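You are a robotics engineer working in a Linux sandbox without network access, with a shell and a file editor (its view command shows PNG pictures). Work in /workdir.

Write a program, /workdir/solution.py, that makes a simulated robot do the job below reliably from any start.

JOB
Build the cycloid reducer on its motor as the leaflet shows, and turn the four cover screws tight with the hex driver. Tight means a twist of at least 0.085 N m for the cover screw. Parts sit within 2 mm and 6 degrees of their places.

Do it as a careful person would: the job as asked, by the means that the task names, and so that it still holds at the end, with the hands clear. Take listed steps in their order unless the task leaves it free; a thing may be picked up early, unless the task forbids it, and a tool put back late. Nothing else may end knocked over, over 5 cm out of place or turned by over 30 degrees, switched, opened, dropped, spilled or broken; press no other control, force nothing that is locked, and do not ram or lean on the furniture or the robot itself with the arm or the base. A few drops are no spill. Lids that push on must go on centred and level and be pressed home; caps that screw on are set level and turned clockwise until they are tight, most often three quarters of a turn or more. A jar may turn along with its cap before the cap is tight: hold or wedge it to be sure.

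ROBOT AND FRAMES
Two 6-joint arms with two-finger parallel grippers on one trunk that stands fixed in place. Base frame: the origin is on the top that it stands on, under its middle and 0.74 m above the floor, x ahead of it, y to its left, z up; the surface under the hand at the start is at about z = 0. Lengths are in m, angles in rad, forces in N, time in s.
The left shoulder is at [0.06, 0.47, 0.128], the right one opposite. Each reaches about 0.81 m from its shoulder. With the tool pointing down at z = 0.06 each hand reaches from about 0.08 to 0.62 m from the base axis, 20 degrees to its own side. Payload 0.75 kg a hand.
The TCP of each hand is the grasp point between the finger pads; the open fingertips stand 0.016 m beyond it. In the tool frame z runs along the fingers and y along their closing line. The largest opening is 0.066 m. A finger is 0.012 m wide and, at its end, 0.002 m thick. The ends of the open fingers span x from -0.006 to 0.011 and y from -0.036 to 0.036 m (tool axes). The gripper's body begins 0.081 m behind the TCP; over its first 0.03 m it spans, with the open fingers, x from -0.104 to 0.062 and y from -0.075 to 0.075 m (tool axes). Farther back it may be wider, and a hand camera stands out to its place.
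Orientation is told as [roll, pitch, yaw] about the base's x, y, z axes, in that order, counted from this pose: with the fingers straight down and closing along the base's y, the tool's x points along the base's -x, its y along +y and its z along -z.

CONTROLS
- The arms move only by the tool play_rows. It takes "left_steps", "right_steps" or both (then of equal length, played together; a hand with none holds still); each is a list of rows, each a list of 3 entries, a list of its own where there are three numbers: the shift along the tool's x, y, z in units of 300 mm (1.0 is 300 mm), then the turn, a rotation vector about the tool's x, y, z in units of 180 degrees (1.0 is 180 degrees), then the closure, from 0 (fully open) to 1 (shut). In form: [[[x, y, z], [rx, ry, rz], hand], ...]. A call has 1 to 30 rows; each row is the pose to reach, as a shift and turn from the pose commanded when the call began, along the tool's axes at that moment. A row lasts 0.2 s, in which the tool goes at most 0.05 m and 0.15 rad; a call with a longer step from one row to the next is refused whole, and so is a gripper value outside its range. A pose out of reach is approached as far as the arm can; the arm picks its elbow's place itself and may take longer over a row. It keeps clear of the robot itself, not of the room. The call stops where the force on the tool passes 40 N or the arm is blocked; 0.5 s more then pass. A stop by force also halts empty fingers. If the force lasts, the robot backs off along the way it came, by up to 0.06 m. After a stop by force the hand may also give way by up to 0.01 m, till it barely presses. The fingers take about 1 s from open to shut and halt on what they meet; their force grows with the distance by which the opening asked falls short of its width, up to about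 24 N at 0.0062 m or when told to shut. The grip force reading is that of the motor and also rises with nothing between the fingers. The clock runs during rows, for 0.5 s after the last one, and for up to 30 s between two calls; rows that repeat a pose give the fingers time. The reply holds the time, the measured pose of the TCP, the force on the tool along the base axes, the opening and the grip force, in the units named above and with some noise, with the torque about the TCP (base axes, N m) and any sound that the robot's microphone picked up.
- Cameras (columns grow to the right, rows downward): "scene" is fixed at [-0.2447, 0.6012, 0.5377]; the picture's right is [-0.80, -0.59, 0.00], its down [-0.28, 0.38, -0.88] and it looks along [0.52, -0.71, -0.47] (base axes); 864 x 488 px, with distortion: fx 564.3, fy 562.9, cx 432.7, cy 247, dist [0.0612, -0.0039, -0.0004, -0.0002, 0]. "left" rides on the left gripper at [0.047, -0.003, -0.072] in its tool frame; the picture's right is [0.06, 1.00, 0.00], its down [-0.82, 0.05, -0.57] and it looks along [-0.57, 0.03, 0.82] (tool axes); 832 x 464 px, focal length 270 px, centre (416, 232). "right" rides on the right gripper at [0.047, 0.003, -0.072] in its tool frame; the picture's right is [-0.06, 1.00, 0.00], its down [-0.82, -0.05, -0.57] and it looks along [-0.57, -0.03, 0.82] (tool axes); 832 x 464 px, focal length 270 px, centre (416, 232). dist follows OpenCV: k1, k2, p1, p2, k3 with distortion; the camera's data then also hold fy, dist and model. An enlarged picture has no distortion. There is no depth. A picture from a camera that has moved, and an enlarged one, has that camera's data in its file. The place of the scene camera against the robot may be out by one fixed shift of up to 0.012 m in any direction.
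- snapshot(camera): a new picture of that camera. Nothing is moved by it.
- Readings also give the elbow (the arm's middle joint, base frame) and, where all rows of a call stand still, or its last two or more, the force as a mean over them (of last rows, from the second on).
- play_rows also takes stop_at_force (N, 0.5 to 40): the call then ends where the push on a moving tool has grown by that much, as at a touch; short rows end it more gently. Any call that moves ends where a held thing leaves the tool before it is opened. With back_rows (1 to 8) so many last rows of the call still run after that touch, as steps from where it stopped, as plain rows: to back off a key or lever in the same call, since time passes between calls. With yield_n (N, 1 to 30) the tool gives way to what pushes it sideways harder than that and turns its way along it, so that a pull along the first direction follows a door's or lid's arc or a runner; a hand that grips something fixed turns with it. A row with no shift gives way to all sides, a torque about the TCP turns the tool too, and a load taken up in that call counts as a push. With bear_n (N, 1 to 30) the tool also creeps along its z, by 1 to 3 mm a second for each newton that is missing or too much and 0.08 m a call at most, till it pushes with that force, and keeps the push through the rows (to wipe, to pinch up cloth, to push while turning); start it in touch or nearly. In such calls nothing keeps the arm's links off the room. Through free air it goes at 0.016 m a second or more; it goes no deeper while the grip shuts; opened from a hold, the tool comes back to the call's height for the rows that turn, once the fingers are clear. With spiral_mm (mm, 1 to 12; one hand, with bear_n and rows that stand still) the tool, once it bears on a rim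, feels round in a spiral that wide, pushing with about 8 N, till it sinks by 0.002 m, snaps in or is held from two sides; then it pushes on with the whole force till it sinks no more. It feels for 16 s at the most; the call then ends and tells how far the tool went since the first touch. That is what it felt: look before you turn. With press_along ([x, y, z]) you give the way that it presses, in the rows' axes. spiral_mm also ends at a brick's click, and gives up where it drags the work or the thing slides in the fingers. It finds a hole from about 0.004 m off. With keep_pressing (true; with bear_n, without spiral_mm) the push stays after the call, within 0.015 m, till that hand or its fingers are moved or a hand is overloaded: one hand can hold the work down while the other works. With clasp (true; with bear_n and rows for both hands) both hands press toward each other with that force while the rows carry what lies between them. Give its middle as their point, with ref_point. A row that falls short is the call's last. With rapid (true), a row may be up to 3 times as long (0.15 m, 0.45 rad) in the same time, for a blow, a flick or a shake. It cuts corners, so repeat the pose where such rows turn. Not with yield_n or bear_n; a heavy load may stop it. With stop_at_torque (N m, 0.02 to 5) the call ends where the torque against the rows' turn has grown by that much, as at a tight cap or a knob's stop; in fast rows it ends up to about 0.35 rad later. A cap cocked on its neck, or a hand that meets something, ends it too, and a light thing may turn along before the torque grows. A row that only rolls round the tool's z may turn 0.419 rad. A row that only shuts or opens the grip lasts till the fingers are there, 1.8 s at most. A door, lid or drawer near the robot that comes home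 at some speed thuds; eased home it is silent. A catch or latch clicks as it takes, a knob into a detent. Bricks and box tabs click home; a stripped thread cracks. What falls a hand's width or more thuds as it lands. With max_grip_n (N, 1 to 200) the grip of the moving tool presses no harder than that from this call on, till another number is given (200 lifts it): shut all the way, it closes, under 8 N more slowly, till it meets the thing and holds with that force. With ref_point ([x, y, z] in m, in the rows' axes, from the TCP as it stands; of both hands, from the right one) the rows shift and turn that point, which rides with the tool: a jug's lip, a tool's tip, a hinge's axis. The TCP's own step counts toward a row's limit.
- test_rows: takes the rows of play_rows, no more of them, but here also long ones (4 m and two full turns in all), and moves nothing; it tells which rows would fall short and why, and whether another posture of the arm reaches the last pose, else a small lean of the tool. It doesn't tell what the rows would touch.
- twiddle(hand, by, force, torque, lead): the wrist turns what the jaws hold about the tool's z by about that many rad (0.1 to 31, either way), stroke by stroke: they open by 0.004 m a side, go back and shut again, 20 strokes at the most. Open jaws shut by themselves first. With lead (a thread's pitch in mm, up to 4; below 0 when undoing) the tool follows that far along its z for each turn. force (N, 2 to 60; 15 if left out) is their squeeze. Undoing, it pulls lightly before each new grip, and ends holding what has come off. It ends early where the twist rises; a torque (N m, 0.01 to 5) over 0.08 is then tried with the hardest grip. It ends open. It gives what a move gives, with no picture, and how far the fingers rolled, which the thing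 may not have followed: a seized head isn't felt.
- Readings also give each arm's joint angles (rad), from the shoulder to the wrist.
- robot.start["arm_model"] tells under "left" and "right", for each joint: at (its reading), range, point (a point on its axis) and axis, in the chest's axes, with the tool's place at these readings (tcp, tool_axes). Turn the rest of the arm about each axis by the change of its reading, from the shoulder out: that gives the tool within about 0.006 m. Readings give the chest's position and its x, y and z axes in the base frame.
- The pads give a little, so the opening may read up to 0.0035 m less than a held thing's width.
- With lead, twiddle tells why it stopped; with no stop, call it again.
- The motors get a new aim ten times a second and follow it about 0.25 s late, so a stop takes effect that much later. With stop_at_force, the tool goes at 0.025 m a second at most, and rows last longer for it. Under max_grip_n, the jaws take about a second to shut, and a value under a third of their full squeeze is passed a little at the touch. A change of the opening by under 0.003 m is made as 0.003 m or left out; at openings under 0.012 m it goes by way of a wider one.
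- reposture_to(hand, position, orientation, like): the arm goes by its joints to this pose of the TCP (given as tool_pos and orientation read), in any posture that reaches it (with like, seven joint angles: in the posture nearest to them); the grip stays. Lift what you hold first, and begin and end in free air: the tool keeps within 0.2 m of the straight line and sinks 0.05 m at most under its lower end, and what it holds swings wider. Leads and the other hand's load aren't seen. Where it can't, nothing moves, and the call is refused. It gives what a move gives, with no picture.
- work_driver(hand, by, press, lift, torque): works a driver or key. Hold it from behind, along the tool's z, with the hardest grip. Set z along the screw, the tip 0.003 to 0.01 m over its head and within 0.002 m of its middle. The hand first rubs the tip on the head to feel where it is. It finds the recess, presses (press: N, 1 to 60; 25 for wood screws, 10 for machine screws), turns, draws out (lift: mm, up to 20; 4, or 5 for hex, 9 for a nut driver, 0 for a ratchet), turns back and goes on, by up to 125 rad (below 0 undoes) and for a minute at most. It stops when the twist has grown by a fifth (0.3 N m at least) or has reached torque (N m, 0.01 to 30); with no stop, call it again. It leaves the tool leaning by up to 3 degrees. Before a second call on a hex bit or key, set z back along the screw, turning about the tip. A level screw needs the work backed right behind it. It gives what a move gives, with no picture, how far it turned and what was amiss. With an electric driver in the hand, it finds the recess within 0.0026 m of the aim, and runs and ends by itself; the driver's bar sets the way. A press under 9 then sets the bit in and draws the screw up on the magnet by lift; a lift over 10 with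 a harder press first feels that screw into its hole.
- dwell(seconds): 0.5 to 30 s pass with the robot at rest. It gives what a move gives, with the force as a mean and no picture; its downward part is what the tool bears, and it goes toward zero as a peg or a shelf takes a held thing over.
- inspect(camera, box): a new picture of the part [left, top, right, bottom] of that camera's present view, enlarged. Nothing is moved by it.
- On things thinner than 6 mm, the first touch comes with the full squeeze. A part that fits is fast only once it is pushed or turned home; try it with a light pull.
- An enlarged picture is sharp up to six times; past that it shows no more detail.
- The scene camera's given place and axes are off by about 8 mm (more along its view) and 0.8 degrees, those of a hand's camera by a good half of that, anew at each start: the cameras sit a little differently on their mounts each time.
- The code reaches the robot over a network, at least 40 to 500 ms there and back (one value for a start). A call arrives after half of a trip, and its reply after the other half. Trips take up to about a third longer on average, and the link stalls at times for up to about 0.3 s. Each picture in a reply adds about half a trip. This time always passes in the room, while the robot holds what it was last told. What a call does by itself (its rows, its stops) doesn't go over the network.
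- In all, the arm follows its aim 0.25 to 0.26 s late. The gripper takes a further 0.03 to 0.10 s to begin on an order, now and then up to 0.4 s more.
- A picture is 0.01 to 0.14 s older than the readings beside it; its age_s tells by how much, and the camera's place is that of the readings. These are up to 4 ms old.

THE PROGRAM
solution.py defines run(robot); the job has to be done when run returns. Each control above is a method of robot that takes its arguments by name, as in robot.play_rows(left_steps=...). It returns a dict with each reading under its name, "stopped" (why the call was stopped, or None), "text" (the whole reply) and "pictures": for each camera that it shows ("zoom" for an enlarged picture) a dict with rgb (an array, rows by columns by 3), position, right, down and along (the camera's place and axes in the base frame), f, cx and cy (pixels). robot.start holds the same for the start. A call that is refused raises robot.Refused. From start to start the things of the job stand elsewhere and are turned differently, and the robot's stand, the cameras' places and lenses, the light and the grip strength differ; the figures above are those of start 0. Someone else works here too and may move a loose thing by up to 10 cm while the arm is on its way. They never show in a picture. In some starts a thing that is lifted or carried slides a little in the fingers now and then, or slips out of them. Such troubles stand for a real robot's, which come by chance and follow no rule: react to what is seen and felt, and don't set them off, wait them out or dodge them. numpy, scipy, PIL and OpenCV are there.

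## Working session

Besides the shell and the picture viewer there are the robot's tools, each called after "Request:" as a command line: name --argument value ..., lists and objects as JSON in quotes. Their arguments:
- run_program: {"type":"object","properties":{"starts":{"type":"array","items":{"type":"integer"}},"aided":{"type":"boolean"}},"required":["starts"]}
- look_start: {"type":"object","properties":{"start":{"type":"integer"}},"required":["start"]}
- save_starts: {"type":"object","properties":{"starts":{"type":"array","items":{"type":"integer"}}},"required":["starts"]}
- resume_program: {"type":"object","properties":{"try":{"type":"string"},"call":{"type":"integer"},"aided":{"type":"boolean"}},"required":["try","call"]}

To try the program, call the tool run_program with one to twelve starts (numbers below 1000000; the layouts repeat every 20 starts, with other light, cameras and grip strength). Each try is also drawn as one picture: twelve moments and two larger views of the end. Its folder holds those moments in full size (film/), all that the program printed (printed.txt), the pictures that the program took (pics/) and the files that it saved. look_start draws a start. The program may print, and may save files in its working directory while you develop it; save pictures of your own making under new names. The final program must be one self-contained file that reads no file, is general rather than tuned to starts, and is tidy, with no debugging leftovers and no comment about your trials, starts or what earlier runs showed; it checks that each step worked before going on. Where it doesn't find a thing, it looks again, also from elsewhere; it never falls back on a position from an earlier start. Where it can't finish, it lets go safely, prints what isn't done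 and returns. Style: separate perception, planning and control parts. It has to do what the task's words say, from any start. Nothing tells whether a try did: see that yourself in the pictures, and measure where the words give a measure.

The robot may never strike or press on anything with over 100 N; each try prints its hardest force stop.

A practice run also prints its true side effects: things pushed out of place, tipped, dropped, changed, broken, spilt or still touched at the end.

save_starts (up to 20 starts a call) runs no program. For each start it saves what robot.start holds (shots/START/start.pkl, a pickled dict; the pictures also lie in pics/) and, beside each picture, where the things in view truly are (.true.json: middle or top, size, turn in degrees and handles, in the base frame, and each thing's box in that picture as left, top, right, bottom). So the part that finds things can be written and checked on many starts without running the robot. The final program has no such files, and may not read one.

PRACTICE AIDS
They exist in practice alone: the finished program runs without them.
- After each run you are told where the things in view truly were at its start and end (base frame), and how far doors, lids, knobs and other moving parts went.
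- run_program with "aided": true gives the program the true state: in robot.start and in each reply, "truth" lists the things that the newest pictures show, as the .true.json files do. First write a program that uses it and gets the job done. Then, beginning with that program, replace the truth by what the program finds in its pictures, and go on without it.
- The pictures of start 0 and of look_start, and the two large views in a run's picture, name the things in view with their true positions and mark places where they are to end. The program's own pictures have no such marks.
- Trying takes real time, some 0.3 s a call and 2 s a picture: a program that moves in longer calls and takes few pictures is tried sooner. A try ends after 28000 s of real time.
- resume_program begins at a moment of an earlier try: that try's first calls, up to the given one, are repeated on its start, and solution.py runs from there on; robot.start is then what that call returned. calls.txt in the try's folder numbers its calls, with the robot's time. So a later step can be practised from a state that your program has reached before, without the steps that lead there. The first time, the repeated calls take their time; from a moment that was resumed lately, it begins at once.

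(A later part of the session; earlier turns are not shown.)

```bash
cd /workdir && ls && wc -l src/*.py ex.py
```

```text
__pycache__
an1.py
ba0.py
build.py
devlib.py
dv.py
ex.py
exp.py
g2.py
g3.py
g4.py
g5.py
g6.py
g_finger.py
g_finger2.py
g_motor.py
geo.py
montage.py
pics
runs
s1.py
s2.py
s3.py
s4.py
s5.py
s6.py
shots
sol.py
solution.py
src
start0
t1.py
t2.py
t3.py
t4.py
t5.py
t6.py
t7.py
v
  108 src/a_math.py
  246 src/b_vision.py
  124 src/c_parts.py
  147 src/c_spot.py
   61 src/d_chain.py
   42 src/d_chain2.py
  148 src/e1_plan.py
   45 src/e2_scene.py
  132 src/f_arm.py
  136 ex.py
 1189 total
```

```bash
cd /workdir && cat src/a_math.py src/b_vision.py
```

```text
import functools
import math

import cv2
import numpy as np
from scipy.ndimage import gaussian_filter1d
from scipy.spatial.transform import Rotation

# ======================================================================================
# Geometry.  A pose is a 4 x 4 matrix; lengths are in m and angles in rad.
# ======================================================================================

MM = 0.001
DEG = math.pi / 180
UP = np.array([0.0, 0.0, 1.0])
FINGERS_DOWN = np.diag([-1.0, 1.0, -1.0])


def rot(vector):
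    return cv2.Rodrigues(np.asarray(vector, float))[0]


def rot_vector(matrix):
    return Rotation.from_matrix(matrix).as_rotvec()


def rot_y(angle):
    c, s = math.cos(angle), math.sin(angle)
    return np.array([[c, 0, s], [0, 1, 0], [-s, 0, c]])


def rot_z(angle):
    c, s = math.cos(angle), math.sin(angle)
    return np.array([[c, -s, 0], [s, c, 0], [0, 0, 1]])


def pose(position=(0, 0, 0), rotation=None):
    matrix = np.eye(4)
    matrix[:3, 3] = position
    if rotation is not None:
        matrix[:3, :3] = rotation
    return matrix


def inverse(matrix):
    return pose(-matrix[:3, :3].T @ matrix[:3, 3], matrix[:3, :3].T)


def apply(matrix, points):
    return np.asarray(points, float) @ matrix[:3, :3].T + matrix[:3, 3]


def shifted(matrix, shift):
    return pose(matrix[:3, 3] + shift, matrix[:3, :3])


def twist_pose(twist):
    return pose(twist[:3], rot(twist[3:]))


def pose_twist(matrix):
    return np.r_[matrix[:3, 3], rot_vector(matrix[:3, :3])]


def difference(goal, start):
    """Shift and turn from one pose to another, along the axes of the frame they are given in."""
    return np.r_[goal[:3, 3] - start[:3, 3], rot_vector(goal[:3, :3] @ start[:3, :3].T)]


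def between(start, goal, share):
    step = difference(goal, start) * share
    return pose(start[:3, 3] + step[:3], rot(step[3:]) @ start[:3, :3])


def norm(vector):
    return float(np.linalg.norm(vector))


def unit(vector):
    return np.asarray(vector, float) / max(norm(vector), 1e-12)


def wrap(angle, period=2 * math.pi):
    return (angle + period / 2) % period - period / 2


def heading(vector):
    return math.atan2(vector[1], vector[0])


def level(angle):
    return np.array([math.cos(angle), math.sin(angle), 0.0])


def angle_between(a, b):
    return math.atan2(norm(np.cross(a, b)), float(np.dot(a, b)))


def turn_onto(a, b):
    """The smallest rotation that takes direction a to direction b."""
    return rot(unit(np.cross(a, b)) * angle_between(a, b))


def hand_rotation(yaw, pitch=0.0):
    """Fingers down, leaning by pitch about their closing line, then turned by yaw."""
    return rot_z(yaw) @ rot_y(pitch) @ FINGERS_DOWN


# ======================================================================================
# Perception: pictures, edge models and their fit
# ======================================================================================


class View:
    """One picture, with the pose of its camera (x right, y down, z along the view)."""

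    def __init__(self, picture):
        self.rgb = picture["rgb"]
        self.height, self.width = self.rgb.shape[:2]
        self.f = float(picture["f"])
        self.middle = np.array([picture["cx"], picture["cy"]], float)
        left, _, right = np.linalg.svd(np.column_stack([picture[k] for k in ("right", "down", "along")]))
        self.camera = pose(picture["position"], left @ right)
        self.blocked = np.zeros((self.height, self.width), np.uint8)
        self._blurred = {}

    def pixels(self, in_camera):
        return self.middle + self.f * in_camera[..., :2] / np.maximum(in_camera[..., 2:], 1e-4)

    def project(self, points):
        return self.pixels(apply(inverse(self.camera), points))

    def ray(self, pixels):
        flat = (np.asarray(pixels, float) - self.middle) / self.f
        return np.concatenate([flat, np.ones_like(flat[..., :1])], -1) @ self.camera[:3, :3].T

    def on_level(self, pixels, height):
        """Where the rays through pixels meet the level plane at this height."""
        ray, eye = self.ray(pixels), self.camera[:3, 3]
        return eye + ray * (height - eye[2]) / np.minimum(ray[..., 2:], -1e-3)

    def shows(self, pixels, margin=3):
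        x, y = np.atleast_2d(pixels).T
        inside = (x > margin) & (x < self.width - margin) & (y > margin) & (y < self.height - margin)
        inside[inside] = self.blocked[y[inside].astype(int), x[inside].astype(int)] == 0
        return inside

    def block(self, pixels, grow=0):
        """Leaves the convex hull of these pixels out of all fits."""
        hull = cv2.convexHull(np.clip(pixels, -2e4, 2e4).astype(np.int32))
        cv2.fillConvexPoly(self.blocked, hull, 1)
        if grow >= 1:
            cv2.polylines(self.blocked, [hull], True, 1, int(2 * grow))

    def blurred(self, sigma):
        key = round(2 * math.log2(sigma))
        if key not in self._blurred:
            tone = np.sqrt(self.rgb.astype(np.float32) + 12) * 22
            self._blurred[key] = cv2.GaussianBlur(tone, (0, 0), 2 ** (key / 2))
        return self._blurred[key]

    def sample(self, pixels, sigma=0.7):
        at = (pixels - 0.5).astype(np.float32)
        return cv2.remap(self.blurred(sigma), at[..., 0], at[..., 1], cv2.INTER_LINEAR, borderMode=cv2.BORDER_REPLICATE)


class Shape:
    """The edges of a thing in its own frame, and upright cylinders that may hide them.  Given in mm."""

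    def __init__(self, spacing=1.0):
        self.spacing = spacing
        self.points, self.tangents = np.zeros((0, 3)), np.zeros((0, 3))
        self.walls, self.solids = [], []

    def path(self, corners):
        corners = np.asarray(corners, float)
        run = np.r_[0, np.cumsum(np.linalg.norm(np.diff(corners, axis=0), axis=1))]
        count = max(2, round(run[-1] / self.spacing))
        at = (np.arange(count) + 0.5) * run[-1] / count
        points, ahead, behind = (np.column_stack([np.interp(at + step, run, c) for c in corners.T])
                                 for step in (0, 0.2, -0.2))
        self.points = np.vstack([self.points, points * MM])
        self.tangents = np.vstack([self.tangents, (ahead - behind) / 0.4])
        return self

    def ring(self, radius, z, at=(0, 0), arc=(0, 2 * math.pi)):
        angles = np.linspace(*arc, 121)
        return self.path(np.column_stack([at[0] + radius * np.cos(angles), at[1] + radius * np.sin(angles),
                                          np.full(121, z)]))

    def solid(self, radius, low, high, at=(0, 0)):
        self.solids.append(np.array([*at, radius, low, high]) * MM)
        return self

    def cylinder(self, radius, low, high, at=(0, 0)):
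        self.walls.append(np.array([*at, radius, low, high]) * MM)
        return self.solid(radius, low, high, at)

    def add(self, other, placement):
        """Takes in another shape that stands upright at this pose."""
        self.points = np.vstack([self.points, apply(placement, other.points)])
        self.tangents = np.vstack([self.tangents, other.tangents @ placement[:3, :3].T])
        for mine, theirs in ((self.walls, other.walls), (self.solids, other.solids)):
            for x, y, radius, low, high in theirs:
                foot = apply(placement, [x, y, low])
                mine.append(np.array([foot[0], foot[1], radius, foot[2], foot[2] + high - low]))
        return self

    def hides(self, points, eye):
        if not self.solids or not len(points):
            return np.zeros(len(points), bool)
        x, y, radius, low, high = np.array(self.solids).T[:, :, None]
        slack = 0.1 * MM
        way = eye - points
        rise = np.where(np.abs(way[:, 2]) < 1e-9, 1e-9, way[:, 2])
        a, b = (low + slack - points[:, 2]) / rise, (high - slack - points[:, 2]) / rise
        enter, leave = np.maximum(np.minimum(a, b), 0), np.minimum(np.maximum(a, b), 1)
        dx, dy = points[:, 0] - x, points[:, 1] - y
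        nearest = -(dx * way[:, 0] + dy * way[:, 1]) / (way[:, 0] ** 2 + way[:, 1] ** 2 + 1e-12)
        nearest = np.minimum(np.maximum(nearest, enter), leave)
        gap = np.hypot(dx + nearest * way[:, 0], dy + nearest * way[:, 1])
        return ((leave > enter) & (gap < radius - slack)).any(0)

    def edges(self, eye):
        """Points and tangents of the edges and outlines that an eye at this place can see."""
        points, tangents = [self.points], [self.tangents]
        for x, y, radius, low, high in self.walls:
            way = eye[:2] - (x, y)
            if norm(way) > 1.5 * radius:
                heights = np.arange(low + 0.7 * MM, high - 0.4 * MM, self.spacing * MM)
                for side in (-1, 1):
                    rim = (x, y, 0) + radius * level(heading(way) + side * math.acos(radius / norm(way)))
                    points.append(rim + heights[:, None] * UP)
                    tangents.append(np.tile(UP, (len(heights), 1)))
        points, tangents = np.vstack(points), np.vstack(tangents)
        seen = ~self.hides(points, eye)
        return points[seen], tangents[seen]


def visible_edges(view, shape, placement):
    """The shape's edge points that the view shows, with their pixels and normals."""
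    local = inverse(view.camera) @ placement
    points, tangents = shape.edges(inverse(local)[:3, 3])
    pixels = view.pixels(apply(local, points))
    seen = view.shows(pixels) & (apply(local, points)[:, 2] > 0.02)
    points, pixels = points[seen], pixels[seen]
    along = view.pixels(apply(local, points + 0.1 * MM * tangents[seen])) - pixels
    along /= np.linalg.norm(along, axis=1, keepdims=True) + 1e-12
    return points, pixels, along[:, ::-1] * (-1, 1)


def nearest_edges(view, pixels, normals, reach):
    """For each pixel, how far along its normal the likeliest edge lies (nan where there is none)."""
    step = max(0.7, reach / 5)
    offsets = np.arange(-7, 8) * step
    line = pixels[:, None] + offsets[:, None] * normals[:, None]
    along = (normals[:, ::-1] * (-1.5, 1.5))[:, None]
    profile = sum(view.sample(line + k * along, step) for k in (-1, 0, 1)) / 3
    slope = np.linalg.norm(profile[:, 2:] - profile[:, :-2], axis=2)
    before, here, after = slope[:, :-2], slope[:, 1:-1], slope[:, 2:]
    offsets = offsets[2:-2]
    peak = (here >= before) & (here > after) & (here > 5)
    merit = peak * np.sqrt(here) * np.exp(-(offsets / reach) ** 2)
    pick = np.arange(len(pixels)), merit.argmax(1)
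    fine = 0.5 * (before[pick] - after[pick]) / np.minimum(before[pick] - 2 * here[pick] + after[pick], -1e-6)
    return np.where(merit[pick] > 0, offsets[pick[1]] + step * fine, np.nan)


class Fit:
    """A fitted pose, the share of its edges that were found, and the information in it (own frame)."""

    def __init__(self, placement, share=0.0, count=0, information=None):
        self.pose, self.share, self.count = placement, share, count
        self.information = np.zeros((6, 6)) if information is None else information


def fit_edges(views, shape, start, spread, reaches=(2.0, 1.4, 1.0, 0.7, 0.5, 0.35, 0.3), prior=None):
    """Moves the shape from start till its edges lie on those in the views.

    spread tells how far each of its three shifts and three turns may stray from the prior pose;
    reaches are the distances (mm) over which the edges are sought, round by round.
    """
    placement, prior = start, start if prior is None else prior
    stiffness = np.diag(1 / np.square(spread))
    for reach in reaches:
        rows, gaps, noises, count = [], [], [], 0
        for view in views:
            points, pixels, normals = visible_edges(view, shape, placement)
            if not len(points):
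                continue
            local = inverse(view.camera) @ placement
            in_camera = apply(local, points)
            per_mm = view.f * MM / np.median(in_camera[:, 2])
            found = nearest_edges(view, pixels, normals, max(reach * per_mm, 1.6))
            slant = -(normals * in_camera[:, :2]).sum(1) / in_camera[:, 2]
            pull = (np.column_stack([normals, slant]) * view.f / in_camera[:, 2:]) @ local[:3, :3]
            keep = ~np.isnan(found)
            rows.append(np.hstack([pull, np.cross(points, pull)])[keep])
            gaps.append(found[keep])
            noises.append(np.full(keep.sum(), max(reach * per_mm / 3.5, 0.45)))
            count += len(points)
        if sum(map(len, gaps)) < 10:
            return Fit(placement)
        noise = np.concatenate(noises)
        rows, gaps = np.vstack(rows) / noise[:, None], np.concatenate(gaps) / noise
        strayed, step = pose_twist(inverse(prior) @ placement), np.zeros(6)
        for width in (3.0, 2.0, 1.5, 1.0, 1.0, 1.0):
            weight = 0.15 / (1 + ((gaps - rows @ step) / width) ** 2)
            information = rows.T @ (rows * weight[:, None])
            step = np.linalg.solve(information + stiffness, rows.T @ (weight * gaps) - stiffness @ strayed)
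        placement = placement @ twist_pose(step)
    return Fit(placement, float((np.abs(gaps - rows @ step) < 1.6).sum() / count), count, information)


def search_edges(view, shape, guesses, reach, grain=1.0 * MM, keep=3):
    """The best few poses among the guesses, each slid across the view by up to reach."""
    eye = view.camera[:3, 3]
    depth = apply(inverse(view.camera), guesses[0][:3, 3])[2]
    shrink = max(1.0, grain * view.f / depth)
    size = round(view.width / shrink), round(view.height / shrink)
    small = cv2.resize(view.blurred(0.7), size, interpolation=cv2.INTER_AREA)
    gx, gy = (cv2.Sobel(small, cv2.CV_32F, *order) / 4 for order in ((1, 0), (0, 1)))
    free = cv2.resize(view.blocked, size, interpolation=cv2.INTER_NEAREST) == 0
    slope = np.sqrt((gx * gx + gy * gy).sum(2))
    strength = slope / (slope + 12) * free
    doubled = np.arctan2(2 * (gx * gy).sum(2), (gx * gx - gy * gy).sum(2))
    span = max(1, round(reach * view.f / depth / shrink))
    maps = [np.pad(cv2.GaussianBlur(strength * np.cos(doubled - k * math.pi / 4), (0, 0), 0.7), span)
            for k in range(8)]
    results = []
    for guess in guesses:
        _, pixels, normals = visible_edges(view, shape, guess)
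        stride = max(1, len(pixels) // 400)
        cells = (pixels[::stride] * size / (view.width, view.height)).astype(int)
        kinds = np.round(np.arctan2(normals[::stride, 1], normals[::stride, 0]) / (math.pi / 8)).astype(int) % 8
        score = np.zeros((2 * span + 1, 2 * span + 1), np.float32)
        for (x, y), kind in zip(cells, kinds):
            score += maps[kind][y:y + 2 * span + 1, x:x + 2 * span + 1]
        for _ in range(2):
            y, x = np.unravel_index(score.argmax(), score.shape)
            old = view.project(guess[:3, 3])
            swing = turn_onto(view.ray(old), view.ray(old + (np.array([x, y]) - span) * shrink))
            results.append((score[y, x] / (len(cells) + 20), pose(eye + swing @ (guess[:3, 3] - eye), guess[:3, :3])))
            score[max(0, y - 2):y + 3, max(0, x - 2):x + 3] = -np.inf
    return [placement for _, placement in sorted(results, key=lambda item: -item[0])[:keep]]


def locate(views, shape, guesses, reach, spread, grain=1.0 * MM, keep=3):
    """Searches round the guesses in the first view and returns the best fit to all views."""
    starts = search_edges(views[0], shape, guesses, reach, grain, keep)
    reaches = np.geomspace(2.5 * grain / MM, 0.3, 8)
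    return max((fit_edges(views, shape, start, spread, reaches) for start in starts), key=lambda fit: fit.share)
```

```bash
cd /workdir && cat src/c_parts.py src/c_spot.py
```

```text
# ======================================================================================
# Perception: the parts of the kit.  The motor's frame lies on its plate, x toward the first pin.
# ======================================================================================

PLATE_HEIGHT = 0.060
PINS = [44 * level(k * 2 * math.pi / 7)[:2] for k in range(7)]
POSTS = [np.array([52.0 * a, 52.0 * b]) for a, b in ((1, 1), (-1, 1), (-1, -1), (1, -1))]


def motor_shape(bare_pins=range(7), bare_shaft=True, bare_posts=True):
    shape = Shape(1.3)
    for turn in range(4):
        shape.path(np.array([[62.75, -44, 0], [62.75, 44, 0]]) @ rot_z(turn * math.pi / 2))
    for k, at in enumerate(PINS):
        if k in bare_pins:
            shape.ring(3, 0, at).cylinder(3, 0, 20, at)
        shape.ring(3, 20, at).ring(2, 21, at).solid(2, 19, 21, at)
    for at in POSTS:
        shape.cylinder(9, 0, 25.6, at)
        if bare_posts:
            shape.ring(9, 25.6, at).ring(6.25, 28, at).ring(4.1, 29, at).ring(3.1, 28, at).solid(6.25, 25, 28, at)
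    if bare_shaft:
        shape.cylinder(3, 16, 26).ring(3, 26).ring(2, 27).solid(4, 0, 16)
    return shape


def roller_shape():
    return Shape(0.6).cylinder(7, 0.8, 15.2).ring(7, 0.8).ring(7, 15.2).ring(6.2, 16).ring(4, 16).ring(3.2, 15.2)


def cam_shape():
    """x points from the cam's middle away from its bore."""
    shape = Shape(0.6).cylinder(12, 0.3, 16.7).ring(12, 0.3).ring(11.9, 17)
    return shape.ring(5.55, 17, (-3, 0), (-2.37, 2.37)).path([[-7, -3.7, 17], [-7, 3.7, 17]])


def disc_shape():
    """x points at a lobe."""
    turn = np.linspace(0, 2 * math.pi, 241)
    middle, outward = (44 * np.exp(1j * turn) + k * 3 * np.exp(7j * turn) for k in (1, 7))
    rim = middle - 7.5 * outward / np.abs(outward)
    shape = Shape(1.2).cylinder(16, 7.6, 15.9).ring(16, 15.9).ring(12.2, 15.9).solid(33.4, 0, 7.6)
    for height in (0, 7.6):
        shape.path(np.column_stack([rim.real, rim.imag, np.full(len(rim), height)]))
    for way in (level(k * math.pi / 3)[:2] for k in range(6)):
        shape.ring(6.55, 7.6, 24.5 * way).solid(10.4, 0, 7.6, 29 * way)
    return shape


def flange_shape(pins=True):
    """x points at a pin."""
    shape = Shape(1.0).solid(29.7, 16.5, 21.3).ring(29.7, 16.5).ring(29.7, 21.3)
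    shape.cylinder(12.45, 21.3, 49).ring(12.45, 49).ring(11.45, 50).ring(4.3, 50)
    for k in range(6 if pins else 0):
        shape.cylinder(3, 0.5, 16.5, 24.5 * level(k * math.pi / 3)[:2])
    return shape


def bearing_shape():
    return Shape(1.0).cylinder(21, 0.5, 11.4).ring(21, 11.4).ring(18.6, 12).ring(14.75, 12).ring(12.7, 11.6)


def cover_shape():
    """The arms lie on the diagonals, as the posts do."""
    shape = Shape(1.5).cylinder(25, 6.8, 19.8).ring(25, 19.9).ring(22.1, 20)
    for at in POSTS:
        way = heading(at)
        shape.ring(3.3, 6.8, at).ring(10.3, 6.8, at, (way - 1.5, way + 1.5))
        for side in (-10.3, 10.3):
            shape.path(np.array([[30, side, 6.8], [73, side, 6.8]]) @ rot_z(-way))
    return shape


def screw_shape():
    """z runs from the tip to the head."""
    return Shape(0.5).cylinder(2.9, 0.6, 16).cylinder(5, 16, 21.6).ring(2.4, 0).ring(5, 16.1).ring(5, 21.5)


def driver_shape():
    """z runs from the tip to the handle, x through a corner of the handle."""
    shape = Shape(1.2).solid(13.2, 66, 122).solid(9.4, 52, 125.6)
    corners = np.array([level(k * math.pi / 3) for k in range(7)])
    for radius, height in ((11.1, 126), (15.4, 122.4), (15.4, 66.5)):
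        shape.path(radius * corners + height * UP)
    for corner in corners[:6]:
        shape.path([15.4 * corner + 67 * UP, 15.4 * corner + 122 * UP])
    return shape


def slab(low, high, radius, half=(0, 0), at=(0, 0), turn=0.0):
    """An upright block with rounded corners, from mm: its middle as a pose, its half sizes and its rounding."""
    return pose(np.array([*at, (low + high) / 2]) * MM, rot_z(turn)), np.array([*half, (high - low) / 2]) * MM, radius * MM


class Kind:
    """What is known of one kind of part; lengths are given in mm.

    period is the turn after which it looks the same (0 for a round thing).  The fingers take it where it is
    width across, with their tips at floor.
    """

    def __init__(self, name, shape, slabs, period, width, floor):
        self.name, self.shape, self.slabs, self.period = name, shape, slabs, period * DEG
        self.width, self.floor = width * MM, floor * MM
        rim = np.array([level(k * math.pi / 6) for k in range(12)])
        self.points = np.vstack([apply(middle, rim * radius + np.sign(rim) * half * (share, share, 0) + end * half * UP)
                                 for middle, half, radius in slabs for end in (-1, 1)
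                                 for share in ((1, 0.75, 0.5) if half[0] else (1,))])
        self.height = self.points[:, 2].max()
        self.middle = self.height / 2 * UP
        self.size = np.linalg.norm(self.points - self.middle, axis=1).max()


ROLLER = Kind("roller", roller_shape(), [slab(0, 16, 7)], 0, 14, 4.5)
CAM = Kind("cam", cam_shape(), [slab(0, 17, 12)], 360, 24, 6)
DISC = Kind("disc", disc_shape(), [slab(0, 7.6, 39.5), slab(0, 16.6, 16)], 60, 32, 9.6)
FLANGE = Kind("flange", flange_shape(), [slab(0, 21.3, 30), slab(0, 50, 12.5)], 60, 25, 31)
BEARING = Kind("bearing", bearing_shape(), [slab(0, 12, 21)], 0, 42, 3)
COVER = Kind("cover", cover_shape(), [slab(0, 6.8, 10.5, (73.5, 0), turn=k * math.pi / 4) for k in (1, 3)]
             + [slab(0, 6.8, 27.5), slab(0, 20, 25)], 90, 50, 9.5)
SCREW = Kind("screw", screw_shape(), [slab(0, 16, 3), slab(16, 22, 5)], 0, 10, 16.5)
DRIVER = Kind("driver", driver_shape(), [slab(0, 55, 3), slab(52, 66, 9), slab(66, 126, 15.4)], 60, 26.7, 85)


# ======================================================================================
# Perception: the own fingers, and things on the bench by their colours
# ======================================================================================


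def finger_outline(opening):
    """For each finger (mm, hand frame): outer root, outer tip, the two inner tips, inner root."""
    corners = np.array([[13.4, 12.9, -8.0], [8.6, 1.5, 17.0], [8.6, 0, 17.0], [-1.25, -0.1, 16.7], [-14.1, 3.5, -18.3]])
    return [(corners + (0, opening / 2 / MM, 0)) * (1, side, 1) for side in (-1, 1)]


def finger_shape(opening):
    shape = Shape(0.8)
    for outer_root, outer_tip, front, back, inner_root in finger_outline(opening):
        for a, b in ((outer_tip, outer_root), (front, back), (back, inner_root)):
            shape.path([a + 0.5 * unit(b - a), b - 0.5 * unit(b - a)])
    return shape


def block_fingers(view, hand, opening):
    for outer_root, outer_tip, front, back, inner_root in finger_outline(opening):
        shoulder = outer_tip + 0.6 * (outer_root - outer_tip)
        root = back + 2.1 * (inner_root - back)
        outward = (0, math.copysign(250, root[1]), 0)
        corners = np.array([shoulder + outward, shoulder, outer_tip, front, back, root, root + outward])
        view.block(view.project(apply(hand, corners * MM)), grow=view.f / 130)


def colour_masks(view):
    """Which pixels have which colour, judged against the bench's green."""
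    tone = np.log(cv2.GaussianBlur(view.rgb.astype(np.float32), (0, 0), 0.8) + 8)
    red, blue, light = tone[..., 0] - tone[..., 1], tone[..., 2] - tone[..., 1], tone[..., 1]
    green = (np.abs(red + blue + 0.26) < 0.13) & (np.abs(red - blue) < 0.22) & (light > 4.3) & (view.blocked == 0)
    bench = [np.median(c[green]) for c in (red, blue, light)] if green.mean() > 0.02 else [-0.12, -0.12, 5.1]
    red, blue, light = red - bench[0], blue - bench[1], light - bench[2]
    hue, chroma = np.degrees(np.arctan2(blue, red)), np.hypot(red, blue)
    masks = {
        "bench": (red + blue < 0.13) & (chroma < 0.2) & (light > -0.9),
        "brass": (np.abs(hue + 73) < 18) & (chroma > 0.35),
        "orange": (np.abs(hue + 40) < 15) & (chroma > 0.5),
        "red": (np.abs(hue + 2) < 18) & (chroma > 0.6),
        "blue": (np.abs(hue - 138) < 25) & (chroma > 0.4),
        "black": (light < -0.85) & (chroma < 0.45),
        "pale": (red + blue > 0.14) & (chroma < 0.4) & (light > -0.5),
    }
    masks.update(grey=~masks["bench"] & (chroma < 0.4), ground=masks["bench"] | masks["brass"], dull=~masks["pale"])
    return {name: mask.astype(np.float32) for name, mask in masks.items()}


def annulus(inner, outer):
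    return lambda x, y: (np.hypot(x, y) >= inner) & (np.hypot(x, y) <= outer)


def oblong(low, high, half):
    return lambda x, y: (x >= low) & (x <= high) & (np.abs(y) <= half)


def frame(inside, outside):
    return lambda x, y: outside(x, y) & ~inside(x, y)


def cross(reach, half):
    return lambda x, y: annulus(25, reach)(x, y) & (np.abs(np.abs(x) - np.abs(y)) < half * math.sqrt(2))


def screw_patch(x, y):
    return oblong(-11, 5, 2.3)(x, y) | oblong(5, 10.5, 4.3)(x, y)


# kind: half its size and the grain (mm), the turns to try, the least score, and its patches,
# each with colour, height (mm), region and weight.
PATTERNS = {
    "roller": (17, 1.0, [0], 0.45, [("brass", 16, annulus(4.0, 6.3), 1), ("bench", 8, annulus(12, 16), 1.5)]),
    "cam": (22, 1.5, [0], 0.45, [("red", 17, annulus(7, 11), 1), ("ground", 8, annulus(17, 21), 1)]),
    "disc": (50, 3.0, [0], 0.4, [("orange", 8, annulus(0, 38), 1), ("ground", 4, annulus(43, 49), 0.5)]),
    "flange": (46, 2.0, [0], 0.55, [("black", 16, annulus(0, 28), 2), ("ground", 16, annulus(36, 45), 1)]),
    "bearing": (32, 1.5, [0], 0.4, [("grey", 12, annulus(13, 20), 1), ("ground", 6, annulus(26, 31), 1.5),
                                    ("bench", 6, annulus(0, 7), 0.3)]),
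    "cover": (84, 3.0, np.arange(0, 90, 6), 0.5, [("blue", 5, cross(80, 8), 1), ("blue", 15, annulus(21, 26), 0.3)]),
    "screw": (20, 1.0, np.arange(0, 360, 15), 0.5,
              [("black", 4, screw_patch, 1), ("ground", 4, frame(oblong(-14, 14, 7), oblong(-18, 18, 11)), 2),
               ("ground", 4, frame(oblong(-11, 2, 4.2), oblong(-11, 2, 6.5)), 0.4)]),
    "driver": (26, 2.0, [0], 0.6, [("red", 128, annulus(8, 13), 1), ("ground", 128, annulus(20, 25), 0.15)]),
    "rack": (93, 3.0, np.arange(0, 180, 5), 0.55,
             [("brass", 20, oblong(-72, 72, 10), 1), ("bench", 10, frame(oblong(-90, 90, 20), oblong(-90, 90, 28)), 0.3)]),
    "motor": (104, 4.0, np.arange(0, 90, 10), 0.4, [("pale", 60, oblong(-60, 60, 60), 1), ("dull", 60, annulus(92, 104), 2)]),
}


def level_map(view, image, height, corner, grain, cells):
    """The image as it lies on a level plane; rows run along y and columns along x."""
    to_world = np.array([[grain, 0, corner[0]], [0, grain, corner[1]], [0, 0, height], [0, 0, 1]])
    lens = np.array([[view.f, 0, view.middle[0] - 0.5], [0, view.f, view.middle[1] - 0.5], [0, 0, 1]])
    to_image = lens @ inverse(view.camera)[:3] @ to_world
    flat = cv2.warpPerspective(image, to_image, cells, flags=cv2.INTER_LINEAR | cv2.WARP_INVERSE_MAP)
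    ahead = to_image[2, 0] * np.arange(cells[0]) + to_image[2, 1] * np.arange(cells[1])[:, None] + to_image[2, 2]
    return flat * (ahead > 0).astype(np.float32)


@functools.cache
def stencils(kind):
    """For each patch of a pattern, its kernels at all the turns."""
    half, grain, turns, _, patches = PATTERNS[kind]
    x, y = np.meshgrid(*[np.arange(-round(half / grain), round(half / grain) + 1) * grain] * 2)
    cos, sin = (f(np.radians(turns))[:, None, None] for f in (np.cos, np.sin))
    regions = [region(x * cos + y * sin, y * cos - x * sin) for _, _, region, _ in patches]
    return [(region / region.sum((1, 2), keepdims=True)).astype(np.float32) for region in regions]


def pattern_score(kind, maps, kernels):
    score = 1
    for layers, kernel, (_, _, _, weight) in zip(maps, kernels, PATTERNS[kind][4]):
        hits, shown = (cv2.filter2D(layer, -1, kernel, borderType=cv2.BORDER_CONSTANT) for layer in layers)
        score = score * np.maximum(hits / np.maximum(shown, 0.8), 0) ** weight
    return score


def spot(view, masks, kind):
    """Places on the bench that look like this kind of thing, as (score, pose), the best first."""
    half, grain, turns, least, patches = PATTERNS[kind]
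    eye, size = view.camera[:3, 3], round(half / grain)
    border = view.on_level([(x, y) for x in (0, view.width) for y in (0, view.height)], 0.0)[:, :2]
    corner = np.maximum(border.min(0) - half * MM, eye[:2] - 0.1 - 0.8 * eye[2])
    far = np.minimum(border.max(0) + half * MM, eye[:2] + 0.1 + 0.8 * eye[2])
    cells = tuple(np.maximum((far - corner) / (grain * MM), 4).astype(int).tolist())
    free = (view.blocked == 0).astype(np.float32)
    maps = [[level_map(view, image, height * MM, corner, grain * MM, cells) for image in (masks[colour] * free, free)]
            for colour, height, _, _ in patches]
    kernels = [kernel.mean(0) for kernel in stencils(kind)]
    rough = pattern_score(kind, maps, kernels)
    found = []
    for _ in range(12):
        row, column = np.unravel_index(rough.argmax(), rough.shape)
        if rough[row, column] < least * (0.4 if len(turns) > 1 else 1):
            break
        cv2.circle(rough, (int(column), int(row)), size, 0, -1)
        span = round(1.4 * size)
        top, left = max(0, row - span), max(0, column - span)
        near = [[layer[top:row + span, left:column + span] for layer in layers] for layers in maps]
        scores = np.array([pattern_score(kind, near, kernels) for kernels in zip(*stencils(kind))])
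        turn, row, column = np.unravel_index(scores.argmax(), scores.shape)
        place = pose([*(corner + np.array([left + column, top + row]) * grain * MM), 0], rot_z(turns[turn] * DEG))
        if scores.max() > least and all(norm(place[:2, 3] - other[:2, 3]) > 0.6 * half * MM for _, other in found):
            found.append((float(scores.max()), place))
    return sorted(found, key=lambda item: -item[0])
```

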